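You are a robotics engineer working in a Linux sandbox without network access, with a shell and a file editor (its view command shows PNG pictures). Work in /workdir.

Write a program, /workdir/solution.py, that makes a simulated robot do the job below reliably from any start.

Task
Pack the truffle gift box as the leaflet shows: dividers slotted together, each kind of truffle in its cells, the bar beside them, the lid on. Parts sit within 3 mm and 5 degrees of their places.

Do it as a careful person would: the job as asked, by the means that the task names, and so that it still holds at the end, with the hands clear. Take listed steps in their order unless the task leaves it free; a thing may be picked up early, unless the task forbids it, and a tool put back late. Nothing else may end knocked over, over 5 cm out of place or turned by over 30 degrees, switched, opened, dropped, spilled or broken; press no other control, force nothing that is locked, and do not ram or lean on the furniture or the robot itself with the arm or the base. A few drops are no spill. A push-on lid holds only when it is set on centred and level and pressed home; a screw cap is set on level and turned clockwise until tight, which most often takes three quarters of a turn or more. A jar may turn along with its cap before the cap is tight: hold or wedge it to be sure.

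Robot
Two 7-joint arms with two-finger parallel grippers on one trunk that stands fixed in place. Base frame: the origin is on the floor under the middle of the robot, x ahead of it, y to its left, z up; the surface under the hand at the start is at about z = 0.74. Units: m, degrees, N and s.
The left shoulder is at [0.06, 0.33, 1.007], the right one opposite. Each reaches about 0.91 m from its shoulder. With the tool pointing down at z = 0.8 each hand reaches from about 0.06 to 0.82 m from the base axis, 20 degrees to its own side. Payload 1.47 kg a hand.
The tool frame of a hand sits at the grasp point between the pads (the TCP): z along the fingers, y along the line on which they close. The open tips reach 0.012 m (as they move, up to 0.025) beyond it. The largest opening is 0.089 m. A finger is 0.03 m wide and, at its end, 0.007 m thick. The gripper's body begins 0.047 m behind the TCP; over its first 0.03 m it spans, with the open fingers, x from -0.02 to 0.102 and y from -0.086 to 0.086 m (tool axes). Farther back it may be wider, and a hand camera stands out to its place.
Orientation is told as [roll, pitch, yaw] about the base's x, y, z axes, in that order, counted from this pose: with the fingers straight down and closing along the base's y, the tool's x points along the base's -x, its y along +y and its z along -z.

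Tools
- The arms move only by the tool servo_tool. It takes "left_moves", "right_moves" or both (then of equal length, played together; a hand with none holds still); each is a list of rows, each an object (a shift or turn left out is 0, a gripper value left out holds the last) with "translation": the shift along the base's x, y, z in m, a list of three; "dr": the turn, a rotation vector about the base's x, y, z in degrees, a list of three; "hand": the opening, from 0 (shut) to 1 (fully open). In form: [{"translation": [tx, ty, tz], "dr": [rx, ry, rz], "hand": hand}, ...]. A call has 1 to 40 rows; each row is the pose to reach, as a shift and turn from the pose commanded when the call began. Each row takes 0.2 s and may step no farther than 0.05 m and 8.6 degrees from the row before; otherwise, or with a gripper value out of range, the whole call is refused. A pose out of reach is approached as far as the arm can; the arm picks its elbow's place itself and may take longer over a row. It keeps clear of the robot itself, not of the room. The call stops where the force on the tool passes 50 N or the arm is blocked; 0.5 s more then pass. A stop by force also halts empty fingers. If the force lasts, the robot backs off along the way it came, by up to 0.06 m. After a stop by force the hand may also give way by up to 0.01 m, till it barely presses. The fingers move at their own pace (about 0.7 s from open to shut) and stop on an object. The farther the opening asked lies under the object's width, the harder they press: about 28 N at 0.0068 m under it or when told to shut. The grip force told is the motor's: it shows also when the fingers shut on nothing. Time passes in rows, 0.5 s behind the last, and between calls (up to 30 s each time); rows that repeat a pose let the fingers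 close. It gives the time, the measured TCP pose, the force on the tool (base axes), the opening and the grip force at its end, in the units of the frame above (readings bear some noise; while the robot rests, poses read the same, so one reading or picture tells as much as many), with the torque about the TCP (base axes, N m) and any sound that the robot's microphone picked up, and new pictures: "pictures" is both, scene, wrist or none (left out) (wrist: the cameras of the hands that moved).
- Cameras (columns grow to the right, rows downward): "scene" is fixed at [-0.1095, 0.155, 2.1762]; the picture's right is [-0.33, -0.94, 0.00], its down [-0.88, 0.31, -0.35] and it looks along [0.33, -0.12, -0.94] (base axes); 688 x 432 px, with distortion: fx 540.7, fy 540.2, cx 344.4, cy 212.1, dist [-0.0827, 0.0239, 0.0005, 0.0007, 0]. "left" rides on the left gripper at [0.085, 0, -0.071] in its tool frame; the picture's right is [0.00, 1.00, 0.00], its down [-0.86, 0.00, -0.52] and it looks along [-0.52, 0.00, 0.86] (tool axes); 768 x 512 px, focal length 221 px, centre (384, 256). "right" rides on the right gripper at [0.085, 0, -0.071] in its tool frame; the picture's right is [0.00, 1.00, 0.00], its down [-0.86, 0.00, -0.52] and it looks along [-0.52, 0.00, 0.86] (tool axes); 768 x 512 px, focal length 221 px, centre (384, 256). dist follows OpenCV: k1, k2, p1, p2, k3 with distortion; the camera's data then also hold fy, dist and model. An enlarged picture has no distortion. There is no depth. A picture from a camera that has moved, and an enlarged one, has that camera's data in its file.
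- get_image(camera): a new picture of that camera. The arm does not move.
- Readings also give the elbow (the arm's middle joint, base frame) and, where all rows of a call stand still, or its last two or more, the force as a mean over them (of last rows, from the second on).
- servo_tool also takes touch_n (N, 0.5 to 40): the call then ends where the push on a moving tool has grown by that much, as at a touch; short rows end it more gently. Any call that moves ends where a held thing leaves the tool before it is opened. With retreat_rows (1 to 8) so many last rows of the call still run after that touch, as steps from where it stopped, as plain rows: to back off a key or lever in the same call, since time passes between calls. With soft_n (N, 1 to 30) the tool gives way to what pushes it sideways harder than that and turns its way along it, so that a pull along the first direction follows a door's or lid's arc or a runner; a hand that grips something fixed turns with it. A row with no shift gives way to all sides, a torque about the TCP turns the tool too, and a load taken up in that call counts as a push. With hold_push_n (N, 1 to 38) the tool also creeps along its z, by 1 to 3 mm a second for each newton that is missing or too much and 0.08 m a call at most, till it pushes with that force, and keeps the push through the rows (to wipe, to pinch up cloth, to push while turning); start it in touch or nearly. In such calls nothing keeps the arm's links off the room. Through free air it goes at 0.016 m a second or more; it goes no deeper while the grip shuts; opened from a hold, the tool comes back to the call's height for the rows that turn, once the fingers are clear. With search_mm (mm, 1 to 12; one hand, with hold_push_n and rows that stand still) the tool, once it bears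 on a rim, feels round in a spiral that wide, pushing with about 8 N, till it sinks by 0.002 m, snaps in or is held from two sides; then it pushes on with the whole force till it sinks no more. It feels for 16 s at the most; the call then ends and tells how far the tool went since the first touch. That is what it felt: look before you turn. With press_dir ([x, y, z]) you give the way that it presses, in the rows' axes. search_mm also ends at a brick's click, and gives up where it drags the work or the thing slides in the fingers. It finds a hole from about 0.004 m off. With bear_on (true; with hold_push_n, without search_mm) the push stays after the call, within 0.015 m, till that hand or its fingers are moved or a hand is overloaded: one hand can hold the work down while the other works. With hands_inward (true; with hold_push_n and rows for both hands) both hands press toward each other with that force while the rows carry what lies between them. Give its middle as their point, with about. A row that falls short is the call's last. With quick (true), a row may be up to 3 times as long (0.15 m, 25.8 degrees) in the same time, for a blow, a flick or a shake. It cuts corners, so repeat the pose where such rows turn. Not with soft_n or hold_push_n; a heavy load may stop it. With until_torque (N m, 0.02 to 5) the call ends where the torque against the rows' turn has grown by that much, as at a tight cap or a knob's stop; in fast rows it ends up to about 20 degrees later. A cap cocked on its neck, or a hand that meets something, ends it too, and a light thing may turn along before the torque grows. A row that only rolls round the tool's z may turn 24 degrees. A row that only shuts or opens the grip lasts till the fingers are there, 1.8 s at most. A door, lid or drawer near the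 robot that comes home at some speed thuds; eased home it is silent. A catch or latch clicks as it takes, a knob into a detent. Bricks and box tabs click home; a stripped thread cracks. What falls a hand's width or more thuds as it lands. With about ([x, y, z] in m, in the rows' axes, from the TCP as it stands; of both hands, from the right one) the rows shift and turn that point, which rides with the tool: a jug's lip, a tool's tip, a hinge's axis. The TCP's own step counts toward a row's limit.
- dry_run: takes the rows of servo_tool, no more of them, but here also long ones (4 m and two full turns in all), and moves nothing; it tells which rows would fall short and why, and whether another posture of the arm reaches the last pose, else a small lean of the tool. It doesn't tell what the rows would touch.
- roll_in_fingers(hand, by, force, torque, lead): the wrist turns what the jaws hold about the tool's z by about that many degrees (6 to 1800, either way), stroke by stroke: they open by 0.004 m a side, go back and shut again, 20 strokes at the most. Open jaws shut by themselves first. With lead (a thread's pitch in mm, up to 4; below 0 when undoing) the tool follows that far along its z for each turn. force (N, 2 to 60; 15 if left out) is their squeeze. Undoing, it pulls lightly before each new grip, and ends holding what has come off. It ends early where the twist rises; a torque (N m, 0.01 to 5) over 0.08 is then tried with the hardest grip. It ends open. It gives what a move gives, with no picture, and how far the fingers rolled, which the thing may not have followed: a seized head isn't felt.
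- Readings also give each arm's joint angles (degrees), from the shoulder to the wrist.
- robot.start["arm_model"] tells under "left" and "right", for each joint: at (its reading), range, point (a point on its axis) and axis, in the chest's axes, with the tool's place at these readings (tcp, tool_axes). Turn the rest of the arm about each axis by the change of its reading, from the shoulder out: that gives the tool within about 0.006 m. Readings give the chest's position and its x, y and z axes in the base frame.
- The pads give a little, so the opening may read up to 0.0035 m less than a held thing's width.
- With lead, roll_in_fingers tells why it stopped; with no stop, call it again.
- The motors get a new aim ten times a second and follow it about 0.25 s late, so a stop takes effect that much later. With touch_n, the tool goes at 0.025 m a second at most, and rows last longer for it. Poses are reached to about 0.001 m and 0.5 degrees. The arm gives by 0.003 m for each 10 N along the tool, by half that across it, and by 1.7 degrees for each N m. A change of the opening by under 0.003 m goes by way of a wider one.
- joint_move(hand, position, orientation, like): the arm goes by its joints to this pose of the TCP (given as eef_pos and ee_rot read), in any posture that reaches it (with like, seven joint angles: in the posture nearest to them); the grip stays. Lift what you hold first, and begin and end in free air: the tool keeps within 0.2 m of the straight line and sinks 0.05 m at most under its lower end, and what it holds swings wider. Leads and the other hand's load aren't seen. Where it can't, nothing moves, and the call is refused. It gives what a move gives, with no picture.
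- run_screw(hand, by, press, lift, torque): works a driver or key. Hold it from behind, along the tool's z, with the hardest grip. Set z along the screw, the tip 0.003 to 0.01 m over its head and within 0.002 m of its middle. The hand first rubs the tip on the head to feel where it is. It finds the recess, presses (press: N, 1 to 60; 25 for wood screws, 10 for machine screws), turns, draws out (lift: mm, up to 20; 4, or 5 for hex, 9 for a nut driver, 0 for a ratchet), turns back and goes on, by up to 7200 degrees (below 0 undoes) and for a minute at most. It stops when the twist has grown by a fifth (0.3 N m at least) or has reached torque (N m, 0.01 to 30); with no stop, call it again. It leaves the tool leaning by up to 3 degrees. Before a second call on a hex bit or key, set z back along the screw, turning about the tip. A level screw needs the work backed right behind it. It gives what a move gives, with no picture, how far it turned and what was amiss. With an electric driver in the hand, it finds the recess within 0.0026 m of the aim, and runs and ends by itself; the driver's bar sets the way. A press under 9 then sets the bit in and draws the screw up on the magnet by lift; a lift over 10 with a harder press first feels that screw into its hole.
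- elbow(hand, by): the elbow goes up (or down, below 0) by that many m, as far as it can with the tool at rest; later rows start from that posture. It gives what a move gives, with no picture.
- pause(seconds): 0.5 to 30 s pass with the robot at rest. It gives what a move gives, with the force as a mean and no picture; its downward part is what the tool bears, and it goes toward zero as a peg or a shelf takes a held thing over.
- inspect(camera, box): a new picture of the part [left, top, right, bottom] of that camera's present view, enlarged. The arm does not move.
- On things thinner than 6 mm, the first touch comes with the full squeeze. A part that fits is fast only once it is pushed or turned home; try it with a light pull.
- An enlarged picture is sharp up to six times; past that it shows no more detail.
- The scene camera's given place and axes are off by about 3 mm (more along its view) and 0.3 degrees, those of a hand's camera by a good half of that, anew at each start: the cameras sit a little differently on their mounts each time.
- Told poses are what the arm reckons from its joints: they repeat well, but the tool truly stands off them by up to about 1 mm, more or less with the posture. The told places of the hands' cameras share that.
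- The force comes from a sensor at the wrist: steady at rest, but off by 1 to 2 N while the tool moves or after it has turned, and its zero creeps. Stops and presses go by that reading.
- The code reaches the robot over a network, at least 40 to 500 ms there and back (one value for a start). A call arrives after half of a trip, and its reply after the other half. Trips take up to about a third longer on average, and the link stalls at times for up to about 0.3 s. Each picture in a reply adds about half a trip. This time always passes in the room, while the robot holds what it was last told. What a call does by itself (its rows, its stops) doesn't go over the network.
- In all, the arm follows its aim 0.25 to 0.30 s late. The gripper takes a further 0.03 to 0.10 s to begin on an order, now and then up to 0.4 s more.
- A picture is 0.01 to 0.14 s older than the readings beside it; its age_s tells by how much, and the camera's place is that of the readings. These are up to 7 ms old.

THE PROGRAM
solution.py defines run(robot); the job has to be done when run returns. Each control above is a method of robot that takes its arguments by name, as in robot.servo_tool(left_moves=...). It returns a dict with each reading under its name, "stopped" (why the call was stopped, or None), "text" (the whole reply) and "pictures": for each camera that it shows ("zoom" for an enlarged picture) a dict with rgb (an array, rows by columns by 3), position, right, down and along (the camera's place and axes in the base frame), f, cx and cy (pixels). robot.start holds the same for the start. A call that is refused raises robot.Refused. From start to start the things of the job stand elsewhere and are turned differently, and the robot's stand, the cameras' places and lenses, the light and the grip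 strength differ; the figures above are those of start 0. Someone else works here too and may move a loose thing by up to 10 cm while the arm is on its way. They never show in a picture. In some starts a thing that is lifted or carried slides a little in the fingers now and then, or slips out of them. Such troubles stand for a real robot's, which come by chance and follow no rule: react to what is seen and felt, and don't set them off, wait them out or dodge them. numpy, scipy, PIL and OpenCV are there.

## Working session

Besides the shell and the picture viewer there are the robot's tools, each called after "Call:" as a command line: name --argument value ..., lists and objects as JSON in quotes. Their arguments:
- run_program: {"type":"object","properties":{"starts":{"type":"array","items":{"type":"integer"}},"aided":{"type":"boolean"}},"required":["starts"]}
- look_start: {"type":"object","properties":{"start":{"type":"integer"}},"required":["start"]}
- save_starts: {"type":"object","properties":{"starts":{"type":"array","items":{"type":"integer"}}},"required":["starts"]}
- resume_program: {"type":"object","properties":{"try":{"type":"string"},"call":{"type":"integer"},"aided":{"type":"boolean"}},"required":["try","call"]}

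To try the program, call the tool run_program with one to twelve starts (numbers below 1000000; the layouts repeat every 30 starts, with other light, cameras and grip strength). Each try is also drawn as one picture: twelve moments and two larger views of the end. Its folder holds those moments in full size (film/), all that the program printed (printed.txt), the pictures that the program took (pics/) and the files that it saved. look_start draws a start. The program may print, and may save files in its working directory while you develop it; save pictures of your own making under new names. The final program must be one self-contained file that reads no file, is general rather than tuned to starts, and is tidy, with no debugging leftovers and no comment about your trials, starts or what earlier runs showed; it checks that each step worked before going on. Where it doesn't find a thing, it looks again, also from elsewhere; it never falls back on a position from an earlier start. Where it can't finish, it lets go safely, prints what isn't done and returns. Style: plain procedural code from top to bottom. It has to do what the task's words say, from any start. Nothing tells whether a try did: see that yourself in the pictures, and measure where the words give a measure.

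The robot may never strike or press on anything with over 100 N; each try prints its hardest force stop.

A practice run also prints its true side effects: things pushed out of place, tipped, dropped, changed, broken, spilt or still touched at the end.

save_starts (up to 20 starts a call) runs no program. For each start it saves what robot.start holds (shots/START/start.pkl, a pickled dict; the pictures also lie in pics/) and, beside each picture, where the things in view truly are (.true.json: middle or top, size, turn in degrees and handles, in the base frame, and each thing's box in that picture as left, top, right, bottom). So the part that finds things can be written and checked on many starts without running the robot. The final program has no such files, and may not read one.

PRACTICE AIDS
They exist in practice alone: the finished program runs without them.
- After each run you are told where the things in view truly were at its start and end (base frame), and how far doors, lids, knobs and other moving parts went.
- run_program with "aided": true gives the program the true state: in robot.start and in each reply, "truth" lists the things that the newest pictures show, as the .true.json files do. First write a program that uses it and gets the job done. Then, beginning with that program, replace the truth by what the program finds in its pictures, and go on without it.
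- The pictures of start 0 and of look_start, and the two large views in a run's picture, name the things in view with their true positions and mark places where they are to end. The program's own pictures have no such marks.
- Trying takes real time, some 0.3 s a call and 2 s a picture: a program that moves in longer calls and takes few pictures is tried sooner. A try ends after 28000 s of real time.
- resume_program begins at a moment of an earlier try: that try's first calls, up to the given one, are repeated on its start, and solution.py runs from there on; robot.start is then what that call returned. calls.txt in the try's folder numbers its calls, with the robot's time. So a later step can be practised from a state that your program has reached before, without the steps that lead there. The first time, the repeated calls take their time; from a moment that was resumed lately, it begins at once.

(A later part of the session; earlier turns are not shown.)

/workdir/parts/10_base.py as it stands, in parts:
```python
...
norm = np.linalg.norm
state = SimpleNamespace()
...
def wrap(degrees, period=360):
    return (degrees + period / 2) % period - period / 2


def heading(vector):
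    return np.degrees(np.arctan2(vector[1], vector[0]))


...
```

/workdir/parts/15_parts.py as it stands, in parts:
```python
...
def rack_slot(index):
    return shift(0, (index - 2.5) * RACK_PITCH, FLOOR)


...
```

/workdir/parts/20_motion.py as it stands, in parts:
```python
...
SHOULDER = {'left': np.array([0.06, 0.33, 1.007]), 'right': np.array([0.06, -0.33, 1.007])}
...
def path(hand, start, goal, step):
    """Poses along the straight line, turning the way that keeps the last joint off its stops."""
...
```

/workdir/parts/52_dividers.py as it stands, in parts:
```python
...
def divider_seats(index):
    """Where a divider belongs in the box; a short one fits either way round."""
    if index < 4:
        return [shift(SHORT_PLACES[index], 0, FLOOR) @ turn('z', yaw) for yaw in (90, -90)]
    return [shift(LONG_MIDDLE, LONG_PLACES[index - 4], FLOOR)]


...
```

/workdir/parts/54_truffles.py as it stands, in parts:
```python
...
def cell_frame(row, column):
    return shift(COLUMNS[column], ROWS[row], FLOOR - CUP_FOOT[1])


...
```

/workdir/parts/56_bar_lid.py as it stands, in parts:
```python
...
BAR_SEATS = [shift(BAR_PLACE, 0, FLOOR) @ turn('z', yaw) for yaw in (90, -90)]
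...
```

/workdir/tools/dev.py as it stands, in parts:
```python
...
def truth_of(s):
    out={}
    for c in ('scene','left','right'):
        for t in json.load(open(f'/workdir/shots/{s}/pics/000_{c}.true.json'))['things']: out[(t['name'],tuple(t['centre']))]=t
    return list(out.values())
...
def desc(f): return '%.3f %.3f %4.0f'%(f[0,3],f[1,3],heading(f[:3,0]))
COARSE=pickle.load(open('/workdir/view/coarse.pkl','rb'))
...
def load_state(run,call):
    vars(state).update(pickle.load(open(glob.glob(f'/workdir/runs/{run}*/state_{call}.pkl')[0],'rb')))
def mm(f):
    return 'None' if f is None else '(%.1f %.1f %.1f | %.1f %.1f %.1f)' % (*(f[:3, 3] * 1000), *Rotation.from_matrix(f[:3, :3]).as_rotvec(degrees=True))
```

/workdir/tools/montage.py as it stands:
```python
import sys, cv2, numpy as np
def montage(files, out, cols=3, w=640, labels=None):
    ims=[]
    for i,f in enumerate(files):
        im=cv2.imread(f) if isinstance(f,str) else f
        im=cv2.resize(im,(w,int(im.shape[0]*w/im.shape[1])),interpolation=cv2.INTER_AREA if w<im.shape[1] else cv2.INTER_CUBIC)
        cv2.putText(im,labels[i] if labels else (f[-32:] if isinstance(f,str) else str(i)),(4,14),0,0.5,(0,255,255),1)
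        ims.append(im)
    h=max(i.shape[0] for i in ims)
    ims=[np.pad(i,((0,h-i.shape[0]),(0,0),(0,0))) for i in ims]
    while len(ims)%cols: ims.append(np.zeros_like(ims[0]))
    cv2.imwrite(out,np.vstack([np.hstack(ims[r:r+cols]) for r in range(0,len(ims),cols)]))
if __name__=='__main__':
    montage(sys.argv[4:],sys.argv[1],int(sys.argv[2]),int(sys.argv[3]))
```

View /workdir/view/a.png

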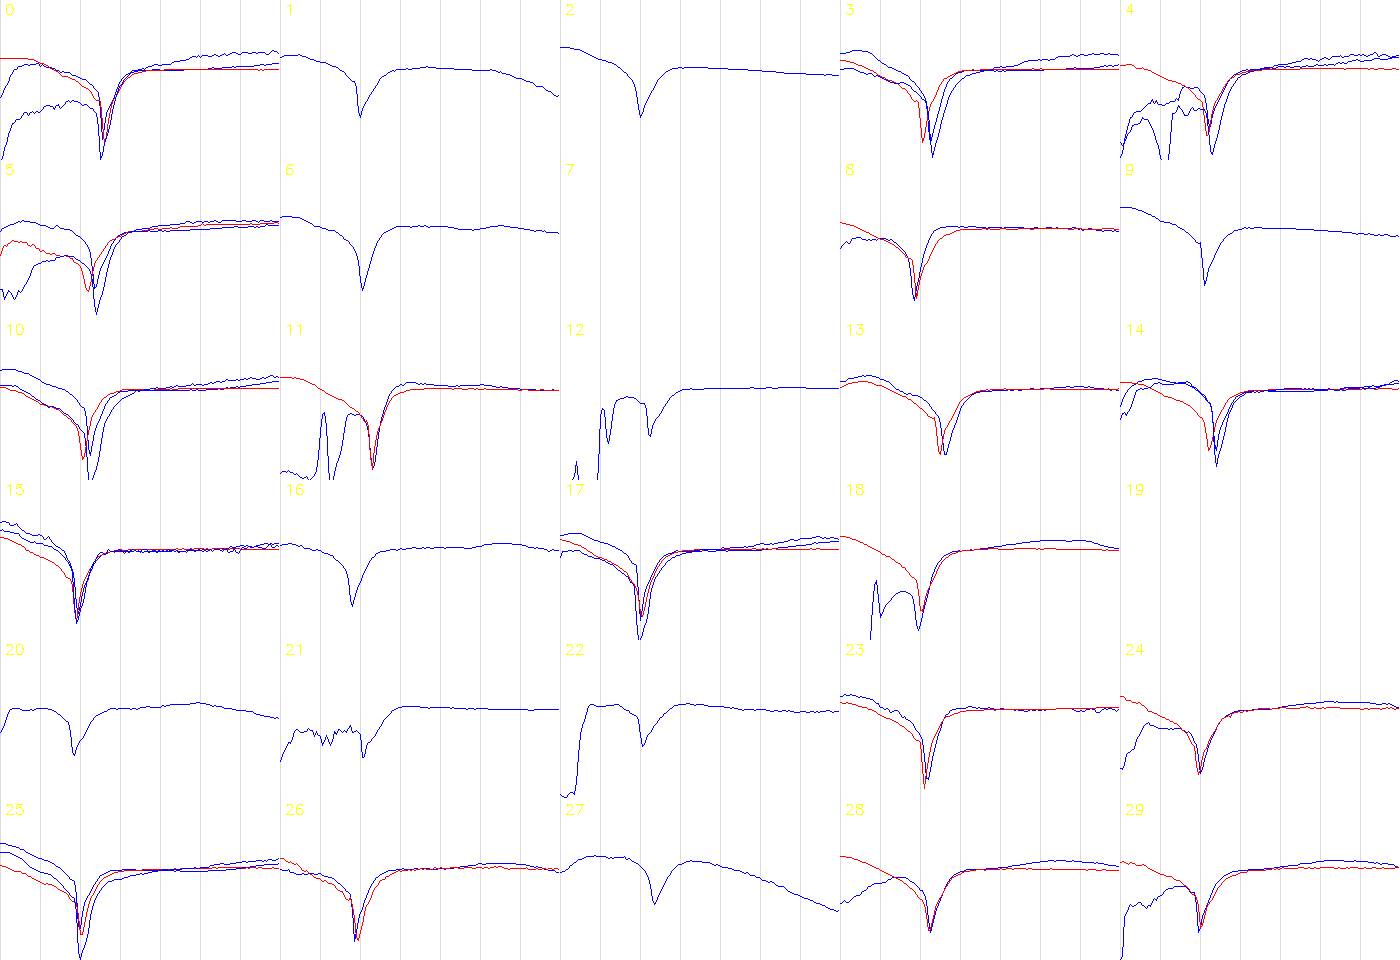

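```bash
cd /workdir && tail -22 runs/021_start1/notes.txt | cut -c1-260; echo; echo ---5; grep -n "pack_bar" runs/021_start5/notes.txt; sed -n '/pack_bar/,$p' runs/021_start5/notes.txt | cut -c1-200; echo ---6;  sed -n '/pack_bar/,$p' runs/021_start6/notes.txt | cut -c1-200; echo ---9; sed -n '/pack_bar/,$p' runs/021_start9/notes.txt | cut -c1-200
```

```text
 163  277.5   STOP stopped in row 3 (left hand): the force on the tool changed 
 163  279.0     lower -> 0.0048 F [ 0.2 -0.1 -0.2] w 0.0027 24.6
 164  280.4     set_fingers -> 0.0127 F [ 0.1  0.  -0.1] w 0.0127 0.1
 167  282.0   fit box [45, 46] 0.94 (0.1 -0.0 0.4 | -0.0 0.0 -0.0)
 167  282.0   fit divider [45, 46] 0.96 (0.0 0.5 0.8 | -0.4 0.7 -0.2)
 167  282.0     offset_in_box -> (0.0 0.5 0.8 | -0.4 0.7 -0.2)
 167  282.0 > pack_truffles right j [7, -40, 14, 153, 44, 62, 89]
 169  288.3 > fill_cell right (0,0) j [7, -40, 14, 153, 44, 62, 89]
 172  292.2   fit box [47] 0.82 (0.8 1.5 -1.9 | -0.1 -0.1 -0.1)
 172  292.2   truffle [47] coconut -0.62 [648.  168.1 761.6] [64.6  5.9  0.2] tilt 106
 172  292.2     look_into -> (None,None)
 178  300.9   truffle [48, 49] cocoa 0.72 [ 504.5 -108.2  762.6] [-2.5 -1.2  2.6] tilt 2
 180  304.6     approach -> (0.0 0.0 25.9 | 178.5 -23.5 0.0)
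 181  304.6   truffle [50] cocoa 0.66 [ 503.8 -108.4  762.4] [-0.7 -0.2 -0.1] tilt 1
 181  304.6   truffle [50, 48, 49] cocoa 0.68 [ 504.4 -108.4  762.5] [-0.1 -0.2 -0.1] tilt 1
 183  309.8     lower -> -0.0000 F [-0.5  0.   0. ] w 0.04 0.0
 184  311.2     set_fingers -> 0.0312 F [-0.4  0.1 -0.1] w 0.0312 10.6
 185  313.1 > set_in_cell right truffle (0,0)
 185  313.1 > withdraw
 188  314.6   STOP stopped in row 8 (right hand): the force on the tool changed
 188  317.0     lower -> 0.1752 F [-0.1 -0.4  0.3] w 0.0312 10.3
 189  318.4     set_fingers -> 0.0413 F [ 0.1 -0.5  0.2] w 0.0413 0.2

---5
452: 650 1026.5 > pack_bar right j [2, -8, 44, 153, -12, 22, 54]
 650 1026.5 > pack_bar right j [2, -8, 44, 153, -12, 22, 54]
 650 1026.5 > locate bar right
 656 1035.0   fit bar [153, 154] 1.00 (2.3 -2.8 -0.6 | -0.3 -0.0 1.4)
 658 1040.1     approach -> (15.0 0.0 44.8 | 0.0 180.0 0.0)
 659 1040.1   fit bar [155] 0.87 (1.5 0.7 0.2 | 0.2 -0.0 0.1)
 661 1041.6   STOP stopped in row 3 (right hand): the force on the tool changed
 661 1042.9     lower -> 0.0195 F [-3.5 -0.4  1.7] w 0.0316 0.1
 662 1044.0     set_fingers -> 0.0320 F [-2.8 -0.4  0.8] w 0.032 0.0
 665 1046.8     approach -> (15.0 0.0 44.8 | 0.0 180.0 0.0)
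 666 1046.8   fit bar [156] 0.92 (-0.4 0.1 0.1 | 0.0 0.0 -0.0)
 668 1048.3   STOP stopped in row 4 (right hand): the force on the tool changed
 668 1049.8     lower -> 0.0123 F [-0.7  0.   0.5] w 0.032 0.0
 669 1050.9     set_fingers -> 0.0320 F [-0.7  0.3  0.5] w 0.032 0.2
 672 1053.7     approach -> (15.0 0.0 44.8 | 0.0 180.0 0.0)
 673 1053.7   fit bar [157] 0.91 (0.2 0.0 0.1 | 0.0 0.0 -0.0)
 675 1055.2   STOP stopped in row 5 (right hand): the force on the tool changed
 675 1056.8     lower -> 0.0119 F [-0.2 -0.2 -0.1] w 0.032 0.0
 676 1057.9     set_fingers -> 0.0320 F [-0.7 -0.2  0.3] w 0.032 0.1
 679 1060.7     approach -> (15.0 0.0 44.8 | 0.0 180.0 0.0)
 680 1060.7   fit bar [158] 0.94 (0.1 -0.1 0.0 | -0.0 -0.0 0.0)
 682 1062.2   STOP stopped in row 4 (right hand): the force on the tool changed
 682 1063.8     lower -> 0.0117 F [-1.  -0.1 -0.4] w 0.032 0.1
 683 1065.0     set_fingers -> 0.0320 F [-1.2  0.1  0.2] w 0.032 0.1
 686 1067.8     approach -> (15.0 0.0 44.8 | 0.0 180.0 0.0)
 687 1067.8   fit bar [159] 0.92 (-0.2 0.1 -0.2 | -0.0 0.0 0.0)
 689 1069.5   STOP stopped in row 4 (right hand): the force on the tool changed
 689 1071.0     lower -> 0.0104 F [-0.4  0.  -0.2] w 0.032 0.1
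 690 1072.1     set_fingers -> 0.0320 F [-1.2 -0.7 -0.2] w 0.032 0.1
 691 1073.5 > withdraw
---6
 698  979.2 > pack_bar right j [-7, 21, 44, 114, -18, 52, -134]
 698  979.2 > locate bar right
 704  986.8   fit bar [168, 169] 1.00 (1.4 2.9 -1.7 | -0.3 -0.0 1.6)
 706  993.7     approach -> (0.0 0.0 44.8 | 0.0 180.0 0.0)
 707  993.7   fit bar [170] 0.95 (1.6 0.3 1.1 | 0.3 0.1 0.1)
 709  996.9     lower -> 0.0001 F [-0.1  0.3  0. ] w 0.0317 0.0
 710  998.2     set_fingers -> 0.0188 F [-0.1  0.   0.2] w 0.0188 27.9
 711  999.9 !! DROPPED bar (680.2 -275.8 769.8 | 0.1 -0.7 109.9)
 711  999.9 > withdraw
 713  999.9 !!   STOP stopped in row 1 (right hand): the held thing left the tool;
---9
 732  989.8 > pack_bar right j [32, 26, 4, 98, -2, 56, -152]
 732  989.8 > locate bar right
 738  997.0   fit bar [179, 180] 1.00 (0.7 -3.1 -1.5 | -0.6 0.0 -2.3)
 740  999.5     approach -> (0.0 0.0 44.8 | 180.0 -0.0 0.0)
 741  999.5   fit bar [181] 0.95 (-1.6 0.8 0.1 | 0.6 -0.0 0.1)
 743 1002.7     lower -> 0.0001 F [ 0.2  0.1 -0.2] w 0.0316 0.1
 744 1003.9     set_fingers -> 0.0189 F [ 0.6  0.3 -0.1] w 0.0189 27.4
 752 1011.7   fit box [183, 184] 0.92 (0.0 -0.4 -0.4 | -0.3 0.2 -0.0)
 752 1011.7   fit bar [183, 184] 0.90 (-0.1 0.2 -1.5 | -0.2 0.3 -0.1)
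 752 1011.7   fit bar [183] 0.98 (-0.0 -0.1 0.0 | 0.0 -0.0 0.1)
 754 1016.8     lower -> -0.0001 F [ 0.   0.  -0.6] w 0.0189 27.8
 755 1018.1     set_fingers -> 0.0264 F [-0.3 -0.2 -0.3] w 0.0264 0.0
 758 1019.5   fit box [185, 186] 0.89 (0.2 0.3 -0.0 | 0.0 -0.1 -0.0)
 758 1019.5   fit bar [185, 186] 0.86 (1.0 0.1 -0.1 | 0.5 0.2 0.0)
 758 1019.5     offset_in_box -> (1.0 0.1 -0.1 | 0.5 0.2 0.0)
 758 1019.5 > close_lid left j [-29, -53, -3, 148, 24, 100, 61]
 760 1024.9 > locate lid left
 766 1037.0   fit lid [187, 188] 0.95 (0.3 0.7 0.8 | -0.1 0.1 -1.4)
 768 1040.5     approach -> (0.0 0.0 66.0 | 0.0 180.0 0.0)
 769 1040.5   fit lid [189] 0.78 (-0.5 1.0 -0.3 | 0.1 -0.0 0.0)
 771 1044.0     lower -> -0.0011 F [-0.1  0.3  0.5] w 0.0503 0.1
 772 1045.5     set_fingers -> 0.0340 F [-1.2 -0.4  3. ] w 0.034 28.0
 778 1059.8 > take_posture left (380.0 470.0 1120.0 | 127.3 127.3 0.0)
 783 1067.4   fit box [191, 192] 0.74 (-1.0 -0.0 -0.1 | 0.3 0.2 -0.1)
 783 1067.4   fit lid [191, 192] 0.91 (-0.2 0.0 0.4 | -0.2 -0.1 -0.1)
 783 1067.4   fit lid [191] 0.95 (0.2 0.0 -0.0 | 0.0 0.0 0.0)
 785 1073.9     lower -> 0.0013 F [ 0.4 -0.7  1.6] w 0.034 27.6
 786 1073.9   STOP stopped in row 4 (left hand): the force on the tool changed 
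 786 1075.4     lower -> 0.0094 F [-0.7  0.4  1.2] w 0.034 27.9
 787 1076.6     set_fingers -> 0.0500 F [ 0.   0.1 -0.2] w 0.05 0.1
 790 1078.2   fit box [193, 194] 0.53 (1.1 0.4 0.5 | 0.1 0.1 -0.0)
 790 1078.2 !! > look_again box right
 796 1087.3   search [195, 196] 0.15 (552.0 -38.0 740.0 | 0.0 0.0 -4.0)
 796 1087.3 > survey
 815 1111.6   search [197, 198, 199, 200, 201] 0.32 (312.0 595.0 740.0 | 0.0 0.0 176.0)
 815 1111.6 > withdraw
```

```bash
cd /workdir && python3 - <<'E'
exec(open('/workdir/tools/dev.py').read())
for r,c in (('021_start5',650),('021_start6',698),('021_start1',169),('021_start7',21),('021_start8',21)):
    try: load_state(r,c)
    except Exception as e: print(r,e); continue
    print(r)
    for t in state.things:
        if t.name!='truffle': print('  ',t.name, mm(t.frame))
E
ls runs/021_start6/film runs/021_start5/film; tail -8 runs/021_start6/calls.txt; python3 - <<'E'
import cv2,glob,sys
sys.path.insert(0,'/workdir/tools')
from montage import montage
ims=[cv2.imread(sorted(glob.glob(f'/workdir/runs/021_start{s}/film/*'))[k]) for s,k in ((5,-2),(5,-1),(6,-2),(6,-1))]
montage(ims,'/workdir/view/a.png',2,640,['5a','5b','6a','6b'])
E
```

```text
021_start5
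   leaflet (540.0 13.0 740.0 | 0.0 30.0 0.0)
   wall (540.0 13.0 740.0 | 0.0 0.0 0.0)
   box (392.2 27.4 740.1 | 0.2 0.1 77.8)
   rack (608.4 330.2 739.1 | 0.0 -0.0 -75.1)
   lid (390.0 358.0 740.0 | 0.0 0.0 92.0)
   bar (693.0 -308.0 740.0 | 0.0 0.0 112.0)
021_start6
   leaflet (597.0 19.0 740.0 | 0.0 30.0 0.0)
   wall (597.0 19.0 740.0 | 0.0 0.0 0.0)
   box (484.2 -14.7 740.0 | -0.2 0.0 -90.7)
   rack (643.9 386.9 738.6 | 0.0 -0.0 -96.9)
   lid (435.0 271.0 740.0 | 0.0 0.0 88.0)
   bar (684.0 -278.0 740.0 | 0.0 0.0 108.0)
021_start1
   leaflet (651.0 76.0 740.0 | 0.0 30.0 0.0)
   wall (651.0 76.0 740.0 | 0.0 0.0 0.0)
   box (512.5 86.9 741.5 | -0.0 0.0 -103.9)
   rack (700.5 418.9 739.8 | -0.1 -0.1 -97.7)
   lid (486.0 391.0 740.0 | 0.0 0.0 92.0)
   bar (768.0 -230.0 740.0 | 0.0 0.0 136.0)
021_start7
   leaflet (690.0 58.0 740.0 | 0.0 30.0 0.0)
   wall (690.0 58.0 740.0 | 0.0 0.0 0.0)
   box (528.0 91.0 740.0 | -0.0 -0.0 -96.0)
   rack (765.0 391.0 740.0 | -0.0 -0.0 -92.0)
   lid (534.0 388.0 740.0 | 0.0 0.0 96.0)
   bar (813.0 -266.0 740.0 | 0.0 0.0 32.0)
021_start8
   leaflet (597.0 178.0 740.0 | 0.0 30.0 0.0)
   wall (597.0 178.0 740.0 | 0.0 0.0 0.0)
   box (459.0 193.0 740.0 | 0.0 0.0 -80.0)
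   rack (666.0 544.0 740.0 | -0.0 -0.0 -100.0)
   lid (423.0 475.0 740.0 | 0.0 0.0 96.0)
   bar (669.0 -122.0 740.0 | 0.0 0.0 160.0)
runs/021_start5/film:
00_0s.png
01_47s.png
02_90s.png
03_124s.png
04_176s.png
05_252s.png
06_353s.png
07_489s.png
08_676s.png
09_793s.png
10_928s.png
11_1080s.png

runs/021_start6/film:
00_0s.png
01_44s.png
02_82s.png
03_117s.png
04_164s.png
05_234s.png
06_331s.png
07_462s.png
08_636s.png
09_744s.png
10_873s.png
11_1006s.png
708 995.0 s servo_tool
709 996.9 s servo_tool
710 998.2 s servo_tool
711 999.9 s servo_tool
712 1000.0 s dry_run
713 1000.8 s servo_tool
714 1001.1 s dry_run
715 1006.4 s servo_tool
```

View /workdir/view/a.png

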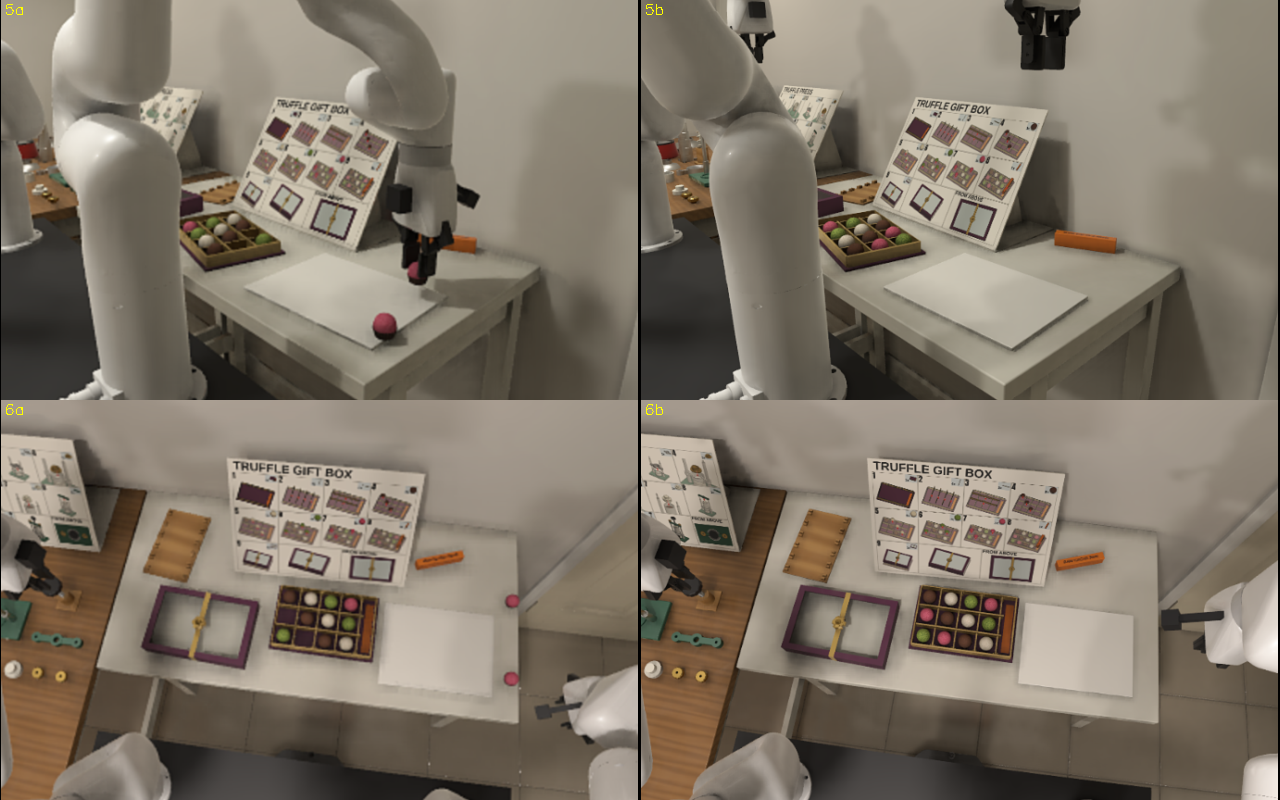

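```bash
cd /workdir && for s in 9; do grep -n -B7 -A0 "DROPPED" runs/021_start$s/notes.txt | grep -v "truffle \[" | cut -c1-170; done; for s in 3 5 10; do echo == $s; grep -B3 "DROPPED" runs/021_start$s/notes.txt | grep -v "truffle \[" | cut -c1-150 | head -16; done
```

```text
171- 261  374.9     approach -> (0.0 0.0 27.9 | 178.5 -23.5 0.0)
174- 264  379.6     lower -> -0.0002 F [-0.1 -0.3 -0.1] w 0.0399 0.2
175- 265  381.0     set_fingers -> 0.0292 F [ 0.1 -0.1  1.1] w 0.0292 2.1
176- 266  382.0     set_fingers -> 0.0292 F [-0.2 -0.2  0. ] w 0.0292 14.8
177- 267  382.0 !!   STOP stopped in row 3 (right hand): the held thing left the tool;
178: 267  383.2 !! DROPPED truffle (472.9 19.5 771.4 | -0.0 -0.1 0.0)
--
185- 284  402.8     approach -> (0.0 0.0 27.9 | 46.6 173.9 0.0)
188- 287  407.5     lower -> 0.0004 F [-0.3  0.2  0. ] w 0.0396 0.0
189- 288  408.7     set_fingers -> 0.0296 F [-0.2  0.3  0. ] w 0.0296 3.4
190- 289  409.9     set_fingers -> 0.0296 F [-0.2  0.  -0.2] w 0.0296 14.4
191- 290  409.9 !!   STOP stopped in row 3 (right hand): the held thing left the tool;
192: 290  411.0 !! DROPPED truffle (472.6 20.5 768.7 | 0.0 0.0 -0.0)
--
258- 390  526.9     lower -> -0.0000 F [ 0.  -0.1  0.3] w 0.0405 0.0
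259- 391  528.1     set_fingers -> 0.0316 F [0.  0.2 0.3] w 0.0316 7.7
260- 392  529.5     set_fingers -> 0.0316 F [0.3 0.1 0. ] w 0.0316 21.7
261- 393  531.1 > set_in_cell right truffle (2,3)
262- 395  531.1 !!   STOP stopped in row 8 (right hand): the held thing left the tool;
263: 395  533.3 !! DROPPED truffle (457.9 -119.9 832.8 | -0.1 0.2 14.5)
--
309- 468  619.7     lower -> 0.0002 F [-0.3 -0.1  0.5] w 0.0405 0.1
310- 469  620.9     set_fingers -> 0.0308 F [-0.1 -0.3  0.3] w 0.0308 7.6
311- 470  622.2     set_fingers -> 0.0308 F [ 0.  -0.2  0.4] w 0.0308 16.3
312- 471  623.8 > set_in_cell right truffle (1,3)
313- 473  623.8 !!   STOP stopped in row 8 (right hand): the held thing left the tool;
314: 473  626.1 !! DROPPED truffle (544.6 -174.8 830.9 | 0.1 0.3 19.7)
--
324- 496  663.6     lower -> 0.0001 F [-0.1  0.  -0.1] w 0.0396 0.1
325- 497  664.9     set_fingers -> 0.0313 F [ 0.  -0.4  0.4] w 0.0313 7.8
326- 498  666.1     set_fingers -> 0.0313 F [-0.1  0.1  0. ] w 0.0313 21.4
327- 499  667.7 > set_in_cell right truffle (1,3)
328- 501  667.7 !!   STOP stopped in row 10 (right hand): the held thing left the tool
329: 501  670.3 !! DROPPED truffle (484.9 -122.3 830.6 | 0.1 0.3 6.5)
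--
339- 524  708.5     lower -> 0.0003 F [ 0.1 -0.4  0.2] w 0.0396 0.0
340- 525  709.8     set_fingers -> 0.0313 F [0.3 0.  0.1] w 0.0313 7.8
341- 526  711.0     set_fingers -> 0.0313 F [ 0.2 -0.1  0.3] w 0.0313 21.3
342- 527  712.6 > set_in_cell right truffle (1,3)
343- 529  712.6 !!   STOP stopped in row 8 (right hand): the held thing left the tool;
344: 529  714.8 !! DROPPED truffle (549.0 -193.8 831.7 | 0.1 -0.0 -1.3)
--
407- 629  860.3     approach -> (0.0 0.0 25.9 | 178.5 -23.5 0.0)
410- 632  865.8     lower -> 0.0002 F [ 0.3 -0.1 -0.3] w 0.0396 0.1
411- 633  867.8     set_fingers -> 0.0308 F [ 0.3  0.  -0.4] w 0.0308 6.7
412- 634  869.8     set_fingers -> 0.0308 F [ 0.6  0.  -0.5] w 0.0308 17.1
413: 635  871.4 !! DROPPED truffle (462.9 -431.7 780.4 | 0.0 0.0 -0.0)
== 3
 276  400.1     set_fingers -> 0.0300 F [-0.1 -0.4  0.1] w 0.03 15.8
 277  401.7 > set_in_cell right truffle (0,1)
 279  401.7 !!   STOP stopped in row 13 (right hand): the held thing left the tool
 279  405.0 !! DROPPED truffle (374.9 5.9 830.7 | -0.3 0.1 65.1)
--
 579  781.6     set_fingers -> 0.0316 F [-0.1  0.1  0. ] w 0.0316 18.3
 580  783.2 > set_in_cell right truffle (0,3)
 582  783.2 !!   STOP stopped in row 14 (right hand): the held thing left the tool
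 582  786.6 !! DROPPED truffle (439.1 12.0 832.0 | -0.0 -0.1 -40.5)
== 5
 363  601.0     set_fingers -> 0.0308 F [-0.4  0.   2.7] w 0.0308 16.6
 364  602.7 > set_in_cell right truffle (2,3)
 366  602.7 !!   STOP stopped in row 9 (right hand): the held thing left the tool;
 366  605.5 !! DROPPED truffle (469.6 -80.5 831.6 | 0.4 0.2 2.0)
== 10
 515  808.8     set_fingers -> 0.0281 F [ 0.1 -0.2  0.1] w 0.0281 0.2
 516  810.0     set_fingers -> 0.0265 F [ 0.1 -0.4  1.6] w 0.0265 5.3
 517  810.0 !!   STOP stopped in row 3 (right hand): the held thing left the tool;
 517  811.4 !! DROPPED truffle (437.3 -49.7 771.5 | -0.0 0.0 0.0)
--
 538  838.0     set_fingers -> 0.0281 F [0.  0.  0.1] w 0.0281 0.4
 539  839.7     set_fingers -> 0.0265 F [ 0.1 -0.4  1.4] w 0.0265 5.2
 540  839.7 !!   STOP stopped in row 3 (right hand): the held thing left the tool;
 540  841.0 !! DROPPED truffle (436.9 -50.6 768.2 | -0.0 -0.1 -0.0)
--
 561  868.1     set_fingers -> 0.0281 F [0.1 0.4 0.4] w 0.0281 0.4
 562  869.5     set_fingers -> 0.0265 F [-0.2 -0.2  2.5] w 0.0265 5.6
 563  869.5 !!   STOP stopped in row 3 (right hand): the held thing left the tool;
 563  870.9 !! DROPPED truffle (436.3 -51.5 769.1 | -0.1 -0.1 -0.0)
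--
 584  898.1     set_fingers -> 0.0295 F [0.  0.5 1.7] w 0.0295 2.9
```

```bash
cd /workdir && for s in 1 3 5 6 9 10; do echo == $s; grep "set_fingers -> 0.03[01]\|set_fingers -> 0.02[5-9]" runs/021_start$s/notes.txt | awk '{printf "%s/%s ", $(NF-1), $NF}'; echo; done
```

```text
== 1
0.0312/10.6 
== 3
0.0304/4.9 0.0304/15.2 0.0308/5.5 0.0308/17.9 0.0312/7.4 0.0312/18.4 0.03/5.1 0.03/15.8 0.0304/4.5 0.0304/15.3 0.0312/5.4 0.0312/17.8 0.0316/7.2 0.0316/18.5 0.0308/5.1 0.0304/17.8 0.0312/7.7 0.0312/18.7 0.0312/6.9 0.0312/18.2 0.0316/7.3 0.0316/18.3 0.0316/7.9 0.0316/19.0 0.0308/5.4 0.0308/18.0 0.0296/4.8 0.0296/15.3 0.0316/8.4 0.0264/0.1 
== 5
0.0308/6.8 0.0308/17.0 0.0308/6.7 0.0308/16.5 0.0316/8.8 0.0316/7.9 0.0316/21.0 0.0304/5.1 0.0304/15.4 0.0304/6.5 0.0304/18.2 0.0308/4.6 0.0308/16.6 0.0313/8.0 0.0316/7.8 0.0316/21.0 0.0308/7.9 0.0308/17.1 0.0313/8.2 0.0308/7.6 0.0308/16.7 0.0308/7.3 0.0308/17.4 0.0313/7.6 0.0313/20.7 
== 6
0.0304/6.3 0.0304/17.2 0.0281/1.4 0.0271/10.1 0.0281/1.2 0.0271/10.3 0.0304/7.7 0.0304/21.2 0.0307/7.8 0.0307/20.8 0.0307/6.7 0.0307/20.8 0.0304/6.2 0.0304/20.9 0.0287/2.9 0.0287/15.3 0.0314/7.7 0.0314/26.4 0.029/2.6 0.029/15.5 0.0317/8.0 0.0304/6.2 0.0304/20.4 0.0317/10.9 0.0307/5.3 0.0304/20.7 0.0317/10.6 0.0307/7.0 0.0307/21.0 0.0314/8.4 
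== 9
0.0304/6.4 0.0304/17.9 0.0313/7.8 0.0313/20.7 0.0308/5.4 0.0308/16.4 0.0292/2.1 0.0292/14.8 0.0296/3.4 0.0296/14.4 0.0287/2.3 0.0287/14.4 0.0313/6.4 0.0313/20.8 0.0308/8.0 0.0316/7.7 0.0316/21.7 0.0313/7.9 0.0313/21.1 0.0308/8.2 0.0308/7.6 0.0308/16.3 0.0313/7.8 0.0313/21.4 0.0313/7.8 0.0313/21.3 0.0316/7.6 0.0316/20.6 0.0308/5.5 0.0308/16.7 0.0316/8.2 0.0308/6.7 0.0308/17.1 0.0316/8.6 0.0308/6.3 0.0308/16.8 0.0264/0.0 
== 10
0.0304/5.8 0.0304/17.9 0.0311/7.9 0.0311/16.5 0.0311/6.8 0.0311/17.0 0.0317/8.0 0.0311/8.3 0.0311/7.3 0.0311/20.9 0.0311/7.9 0.0311/20.9 0.0311/7.7 0.0311/21.4 0.0311/7.8 0.0311/16.4 0.0311/6.9 0.0311/16.7 0.0281/0.2 0.0265/5.3 0.0281/0.4 0.0265/5.2 0.0281/0.4 0.0265/5.6 0.0295/2.9 0.0292/14.7 0.0292/1.1 0.0288/12.3 0.0292/3.8 0.0281/11.8 0.0292/2.2 0.0275/10.7 
```

```bash
cd /workdir && for d in runs/019_start* runs/021_start*; do echo $d $(grep -A4 "> insert_divider" $d/notes.txt | grep "fit divider \[[0-9]*, " | sed 's/.*(\(.*\))/\1/' | awk '{printf "[x%s z%s ry%s] ", $1,$3,$6}'); done; grep -h "fit bar \[[0-9]*, \|fit lid \[[0-9]*, " runs/019_start*/notes.txt runs/021_start*/notes.txt | cut -c1-100; grep -B6 -A6 DROPPED runs/021_start2/notes.txt runs/021_start4/notes.txt -h | cut -c1-150
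```

```text
runs/019_start0 [x-1.8 z-0.3 ry-0.0] [x-2.7 z0.2 ry-0.1] [x-1.8 z1.1 ry0.2] [x-1.0 z0.3 ry0.3] [x0.0 z0.9 ry-0.3] [x0.1 z1.6 ry-0.3]
runs/019_start1 [x-0.1 z-0.4 ry0.1] [x-1.1 z-0.3 ry0.6] [x-1.6 z-0.3 ry0.5] [x-1.0 z-0.5 ry0.2]
runs/019_start2 [x0.8 z1.1 ry-1.7] [x0.1 z1.3 ry-2.0] [x0.6 z0.7 ry-1.4]
runs/019_start3
runs/019_start4 [x1.7 z0.7 ry-1.8]
runs/021_start1 [x-1.2 z-1.4 ry0.6] [x-1.0 z-0.1 ry0.6] [x-0.7 z0.1 ry0.2] [x-1.7 z0.4 ry0.0] [x-1.0 z-0.1 ry0.5] [x-2.0 z1.8 ry0.9]
runs/021_start10 [x-0.3 z-0.4 ry-0.5] [x-1.2 z0.3 ry-0.2] [x-1.2 z0.8 ry0.0] [x-1.5 z0.8 ry-0.1] [x-1.1 z1.5 ry0.5] [x-0.7 z2.9 ry0.2]
runs/021_start2 [x0.3 z0.7 ry-0.1] [x0.2 z0.7 ry0.2] [x0.0 z0.0 ry0.0]
runs/021_start3 [x-0.6 z0.8 ry-0.0] [x-1.0 z1.0 ry0.3] [x-0.6 z-0.3 ry-0.3] [x-1.2 z0.9 ry-0.0] [x0.3 z0.2 ry-0.8] [x2.0 z-0.2 ry-0.5]
runs/021_start4 [x-0.6 z0.5 ry-0.1] [x-1.8 z-1.4 ry0.1] [x-1.5 z0.3 ry0.1] [x-0.5 z1.2 ry-0.0] [x-1.6 z1.6 ry-0.4]
runs/021_start5 [x-0.4 z-0.5 ry-0.1] [x-0.9 z-0.4 ry0.1] [x-0.6 z0.1 ry0.1] [x-0.6 z-0.7 ry0.5] [x0.6 z0.6 ry0.3] [x1.4 z1.1 ry-0.1]
runs/021_start6 [x0.1 z-0.1 ry-0.3] [x-0.8 z1.0 ry0.2] [x-0.6 z1.1 ry0.0] [x-1.1 z1.0 ry-0.3] [x-0.8 z-0.5 ry1.6] [x-0.1 z0.6 ry0.2]
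runs/021_start7
runs/021_start8
runs/021_start9 [x-0.8 z-0.0 ry-0.1] [x-1.3 z-0.4 ry0.4] [x-1.6 z0.7 ry0.0] [x-1.5 z0.4 ry-0.5] [x-0.5 z1.4 ry-0.2] [x-0.5 z1.4 ry0.2]
 793 1211.7   fit bar [186, 187] 1.00 (3.5 1.2 -1.4 | -0.5 0.1 1.4)
 807 1232.1   fit bar [190, 191] 0.98 (-1.4 0.0 0.8 | -0.7 0.2 -0.0)
 813 1240.7   fit bar [192, 193] 0.72 (-0.8 0.8 0.4 | 0.4 0.1 0.5)
 821 1254.3   fit lid [194, 195] 0.92 (4.5 -2.1 0.2 | -0.1 0.1 -1.7)
 835 1272.3   fit lid [198, 199] 0.90 (0.3 -0.9 0.6 | 0.2 -0.1 0.1)
 842 1282.9   fit lid [200, 201] 0.87 (-0.1 0.3 0.7 | 0.1 0.2 0.3)
 733  974.9   fit bar [177, 178] 0.99 (0.7 -1.5 -0.7 | -0.4 -0.1 -0.7)
 747  997.0   fit bar [181, 182] 0.97 (-0.1 -0.2 -2.5 | 0.2 -0.9 0.1)
 753 1004.9   fit bar [183, 184] 0.51 (-0.2 0.0 0.1 | 0.3 0.0 0.3)
 761 1018.6   fit lid [185, 186] 0.01 (2.7 -1.2 0.2 | 0.0 -0.0 -4.4)
 767 1028.2   fit lid [187, 188] 0.89 (-0.6 1.5 0.4 | -0.1 -0.0 1.2)
 773 1037.2   fit lid [189, 190] 0.84 (0.4 -0.5 -0.1 | -0.1 -0.0 0.0)
 787 1058.2   fit lid [193, 194] 0.92 (0.6 0.5 0.3 | 0.0 -0.1 0.0)
 794 1068.7   fit lid [195, 196] 0.88 (0.1 -0.7 0.4 | -0.1 -0.0 -0.1)
 656 1035.0   fit bar [153, 154] 1.00 (2.3 -2.8 -0.6 | -0.3 -0.0 1.4)
 704  986.8   fit bar [168, 169] 1.00 (1.4 2.9 -1.7 | -0.3 -0.0 1.6)
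 738  997.0   fit bar [179, 180] 1.00 (0.7 -3.1 -1.5 | -0.6 0.0 -2.3)
 752 1011.7   fit bar [183, 184] 0.90 (-0.1 0.2 -1.5 | -0.2 0.3 -0.1)
 758 1019.5   fit bar [185, 186] 0.86 (1.0 0.1 -0.1 | 0.5 0.2 0.0)
 766 1037.0   fit lid [187, 188] 0.95 (0.3 0.7 0.8 | -0.1 0.1 -1.4)
 783 1067.4   fit lid [191, 192] 0.91 (-0.2 0.0 0.4 | -0.2 -0.1 -0.1)
 100  178.0     approach -> (0.0 -16.5 39.8 | 180.0 -0.0 0.0)
 101  178.0   fit rack [28] 0.88 (0.2 1.2 -0.0 | 0.1 -0.0 -0.2)
 103  182.3     lower -> -0.0001 F [-0.1  0.1  0.3] w 0.0129 0.0
 104  183.8     set_fingers -> 0.0027 F [-0.6  0.1  0.5] w 0.0027 23.1
 105  186.1 > insert_divider left 2 divider
 107  186.1 !!   STOP stopped in row 9 (left hand): the held thing left the tool; 
 107  189.1 !! DROPPED divider (611.5 215.6 811.0 | 0.2 -0.0 -120.2)
 108  190.6     set_fingers -> 0.0129 F [-0.3 -0.1  0.1] w 0.0129 0.0
 115  198.6   fit divider [29, 30] 0.00 (0.0 -0.0 0.0 | -0.0 0.0 -0.0)
 115  198.6 > withdraw
--
 134  255.8 > pick_divider left 4 j [10, 35, 44, 105, -31, 52, 71]
 136  265.3     approach -> (-29.5 49.5 39.8 | 0.0 180.0 0.0)
 137  265.3   fit rack [38] 0.93 (0.3 -0.1 -0.5 | -0.1 0.1 -0.1)
 139  270.0     lower -> 0.0005 F [-0.1  0.2 -0.1] w 0.0129 0.1
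 140  271.6     set_fingers -> 0.0028 F [0.4 0.8 2.2] w 0.0028 20.7
 141  271.6 !!   STOP stopped in row 7 (left hand): the held thing left the tool; 
 141  274.3 !! DROPPED divider (675.3 375.8 773.8 | 0.1 0.2 -81.3)
 142  275.9     set_fingers -> 0.0129 F [-0.3 -0.1 -0.2] w 0.0129 0.0
 149  284.3   fit divider [39, 40] 0.99 (-2.3 -0.6 1.1 | -0.4 -0.1 0.1)
 149  284.3 > pick_divider left 4 j [-12, 15, 34, 96, -22, 80, 126]
 151  288.4     approach -> (-29.5 49.5 39.8 | 0.0 180.0 0.0)
 152  288.4   fit rack [41] 0.92 (0.1 -0.8 0.0 | -0.0 0.0 -0.0)
 154  292.7     lower -> -0.0000 F [-0.2 -0.2 -0.1] w 0.0129 0.1
```

```bash
cd /workdir && cat > tools/t_reach.py <<'E'
exec(open('tools/dev.py').read())
def d(h,p): return norm((np.array(p)-SHOULDER[h])[:2])
for s in range(30):
    c=COARSE[s]; B=c['box']
    cells=[(B@cell_frame(r,k))[:3,3] for r in range(3) for k in range(4)]
    divs=[(B@divider_seats(i)[0])[:3,3] for i in range(6)]
    tr=[t['centre'] for t in truth_of(s) if 'truffle' in t['name']]
    bar=(B@BAR_SEATS[0])[:3,3]; wall=c['leaf'][0,3]+0.205
    print('%2d box %s | cellR %.2f (%d) cellL %.2f | divL %.2f divR %.2f | barseat R %.2f L %.2f | bar R %.2f wall %3.0f yaw %4.0f| div5 L %.2f wall %3.0f | lid L %.2f | truf R %.2f Lmin %.2f'%(s,desc(B),max(d('right',p) for p in cells),sum(d('right',p)>0.705 for p in cells),max(d('left',p) for p in cells),max(d('left',p) for p in divs),max(d('right',p) for p in divs),d('right',bar),d('left',bar),d('right',c['bar'][:3,3]),1000*(wall-c['bar'][0,3]),wrap(heading(c['bar'][:3,0]),180),d('left',(c['rack']@rack_slot(5))[:3,3]),1000*(wall-(c['rack']@rack_slot(5))[0,3]),d('left',c['lid'][:3,3]),max(d('right',p) for p in tr),min(d('left',p) for p in tr)))
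E
python3 tools/t_reach.py
```

```text
 0 box 0.426 0.040  -92 | cellR 0.62 (0) cellL 0.54 | divL 0.52 divR 0.57 | barseat R 0.45 L 0.53 | bar R 0.57 wall 115 yaw   60| div5 L 0.62 wall  55 | lid L 0.31 | truf R 0.45 Lmin 0.51
 1 box 0.513 0.088 -104 | cellR 0.72 (1) cellL 0.58 | divL 0.54 divR 0.67 | barseat R 0.53 L 0.55 | bar R 0.71 wall  85 yaw  -44| div5 L 0.73 wall  70 | lid L 0.43 | truf R 0.58 Lmin 0.58
 2 box 0.489 0.022  -84 | cellR 0.65 (0) cellL 0.60 | divL 0.58 divR 0.59 | barseat R 0.51 L 0.60 | bar R 0.69 wall 103 yaw   56| div5 L 0.71 wall  81 | lid L 0.41 | truf R 0.60 Lmin 0.64
 3 box 0.402 0.097    4 | cellR 0.62 (0) cellL 0.49 | divL 0.48 divR 0.60 | barseat R 0.62 L 0.50 | bar R 0.57 wall 130 yaw   36| div5 L 0.62 wall  81 | lid L 0.31 | truf R 0.45 Lmin 0.46
 4 box 0.429 0.004  -88 | cellR 0.60 (0) cellL 0.57 | divL 0.55 divR 0.54 | barseat R 0.44 L 0.57 | bar R 0.57 wall 118 yaw   20| div5 L 0.65 wall  40 | lid L 0.33 | truf R 0.45 Lmin 0.59
 5 box 0.390 0.031   76 | cellR 0.56 (0) cellL 0.53 | divL 0.48 divR 0.56 | barseat R 0.58 L 0.41 | bar R 0.63 wall  55 yaw  -68| div5 L 0.63 wall  62 | lid L 0.33 | truf R 0.52 Lmin 0.55
 6 box 0.486 -0.005  -92 | cellR 0.63 (0) cellL 0.61 | divL 0.59 divR 0.58 | barseat R 0.48 L 0.61 | bar R 0.62 wall 121 yaw  -68| div5 L 0.67 wall  72 | lid L 0.38 | truf R 0.52 Lmin 0.62
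 7 box 0.525 0.091  -96 | cellR 0.73 (1) cellL 0.59 | divL 0.56 divR 0.68 | barseat R 0.56 L 0.57 | bar R 0.75 wall  88 yaw   32| div5 L 0.79 wall  51 | lid L 0.48 | truf R 0.65 Lmin 0.61
 8 box 0.459 0.193  -80 | cellR 0.76 (3) cellL 0.49 | divL 0.47 divR 0.70 | barseat R 0.59 L 0.48 | bar R 0.64 wall 133 yaw  -20| div5 L 0.71 wall  55 | lid L 0.39 | truf R 0.56 Lmin 0.45
 9 box 0.519 0.025  -96 | cellR 0.68 (0) cellL 0.62 | divL 0.59 divR 0.63 | barseat R 0.51 L 0.61 | bar R 0.63 wall 163 yaw  -76| div5 L 0.71 wall  87 | lid L 0.41 | truf R 0.57 Lmin 0.59
10 box 0.405 0.019 -108 | cellR 0.59 (0) cellL 0.53 | divL 0.50 divR 0.55 | barseat R 0.40 L 0.51 | bar R 0.59 wall 106 yaw    4| div5 L 0.60 wall  90 | lid L 0.31 | truf R 0.49 Lmin 0.55
11 box 0.438 0.166  -92 | cellR 0.73 (1) cellL 0.48 | divL 0.45 divR 0.68 | barseat R 0.54 L 0.46 | bar R 0.57 wall 145 yaw   28| div5 L 0.68 wall  33 | lid L 0.36 | truf R 0.50 Lmin 0.42
12 box 0.510 0.043  -84 | cellR 0.68 (0) cellL 0.61 | divL 0.59 divR 0.62 | barseat R 0.53 L 0.60 | bar R 0.64 wall 145 yaw  -44| div5 L 0.75 wall  39 | lid L 0.44 | truf R 0.57 Lmin 0.58
13 box 0.462 0.124  -96 | cellR 0.71 (1) cellL 0.52 | divL 0.49 divR 0.66 | barseat R 0.53 L 0.50 | bar R 0.68 wall  73 yaw   80| div5 L 0.66 wall  81 | lid L 0.37 | truf R 0.52 Lmin 0.51
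14 box 0.390 0.055   96 | cellR 0.58 (0) cellL 0.53 | divL 0.48 divR 0.57 | barseat R 0.58 L 0.36 | bar R 0.60 wall 100 yaw   24| div5 L 0.63 wall  63 | lid L 0.33 | truf R 0.50 Lmin 0.54
15 box 0.426 0.073  -88 | cellR 0.64 (0) cellL 0.52 | divL 0.50 divR 0.59 | barseat R 0.48 L 0.52 | bar R 0.58 wall 121 yaw   72| div5 L 0.62 wall  80 | lid L 0.31 | truf R 0.51 Lmin 0.53
16 box 0.456 0.043  -88 | cellR 0.64 (0) cellL 0.56 | divL 0.54 divR 0.59 | barseat R 0.48 L 0.56 | bar R 0.60 wall 148 yaw  -68| div5 L 0.67 wall  73 | lid L 0.36 | truf R 0.53 Lmin 0.54
17 box 0.411 0.019  -80 | cellR 0.59 (0) cellL 0.54 | divL 0.53 divR 0.54 | barseat R 0.44 L 0.55 | bar R 0.56 wall 133 yaw  -44| div5 L 0.62 wall  72 | lid L 0.32 | truf R 0.49 Lmin 0.55
18 box 0.480 0.130  -84 | cellR 0.72 (1) cellL 0.54 | divL 0.51 divR 0.67 | barseat R 0.56 L 0.53 | bar R 0.55 wall 199 yaw   84| div5 L 0.72 wall  39 | lid L 0.43 | truf R 0.56 Lmin 0.45
19 box 0.546 0.082  180 | cellR 0.74 (2) cellL 0.65 | divL 0.61 divR 0.69 | barseat R 0.56 L 0.46 | bar R 0.76 wall  94 yaw   60| div5 L 0.77 wall  87 | lid L 0.45 | truf R 0.62 Lmin 0.56
20 box 0.528 0.106  -92 | cellR 0.74 (2) cellL 0.59 | divL 0.56 divR 0.69 | barseat R 0.57 L 0.57 | bar R 0.62 wall 169 yaw  -80| div5 L 0.74 wall  53 | lid L 0.43 | truf R 0.56 Lmin 0.56
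21 box 0.552 0.043  -84 | cellR 0.71 (1) cellL 0.64 | divL 0.62 divR 0.65 | barseat R 0.57 L 0.64 | bar R 0.70 wall 139 yaw   72| div5 L 0.79 wall  47 | lid L 0.48 | truf R 0.60 Lmin 0.64
22 box 0.555 0.040 -100 | cellR 0.72 (1) cellL 0.64 | divL 0.61 divR 0.67 | barseat R 0.55 L 0.62 | bar R 0.74 wall 100 yaw   56| div5 L 0.79 wall  51 | lid L 0.47 | truf R 0.64 Lmin 0.63
23 box 0.399 0.121  -88 | cellR 0.67 (0) cellL 0.47 | divL 0.45 divR 0.62 | barseat R 0.49 L 0.46 | bar R 0.61 wall  88 yaw  -88| div5 L 0.62 wall  87 | lid L 0.33 | truf R 0.51 Lmin 0.46
24 box 0.471 0.067  -84 | cellR 0.67 (0) cellL 0.56 | divL 0.54 divR 0.61 | barseat R 0.51 L 0.56 | bar R 0.64 wall 103 yaw  -48| div5 L 0.70 wall  51 | lid L 0.38 | truf R 0.54 Lmin 0.55
25 box 0.423 0.025  104 | cellR 0.58 (0) cellL 0.58 | divL 0.53 divR 0.55 | barseat R 0.57 L 0.40 | bar R 0.61 wall  85 yaw   44| div5 L 0.59 wall  97 | lid L 0.29 | truf R 0.46 Lmin 0.50
26 box 0.474 0.085  -84 | cellR 0.68 (0) cellL 0.55 | divL 0.53 divR 0.63 | barseat R 0.53 L 0.55 | bar R 0.59 wall 154 yaw  -44| div5 L 0.67 wall  79 | lid L 0.36 | truf R 0.52 Lmin 0.57
27 box 0.489 0.127  -84 | cellR 0.72 (1) cellL 0.55 | divL 0.52 divR 0.67 | barseat R 0.57 L 0.54 | bar R 0.69 wall 103 yaw  -56| div5 L 0.75 wall  47 | lid L 0.43 | truf R 0.60 Lmin 0.56
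28 box 0.450 0.055 -100 | cellR 0.65 (0) cellL 0.55 | divL 0.52 divR 0.60 | barseat R 0.47 L 0.53 | bar R 0.63 wall 109 yaw  -76| div5 L 0.69 wall  55 | lid L 0.38 | truf R 0.52 Lmin 0.54
29 box 0.441 0.085 -108 | cellR 0.67 (0) cellL 0.52 | divL 0.48 divR 0.62 | barseat R 0.47 L 0.49 | bar R 0.67 wall  76 yaw  -64| div5 L 0.70 wall  45 | lid L 0.41 | truf R 0.54 Lmin 0.53
```

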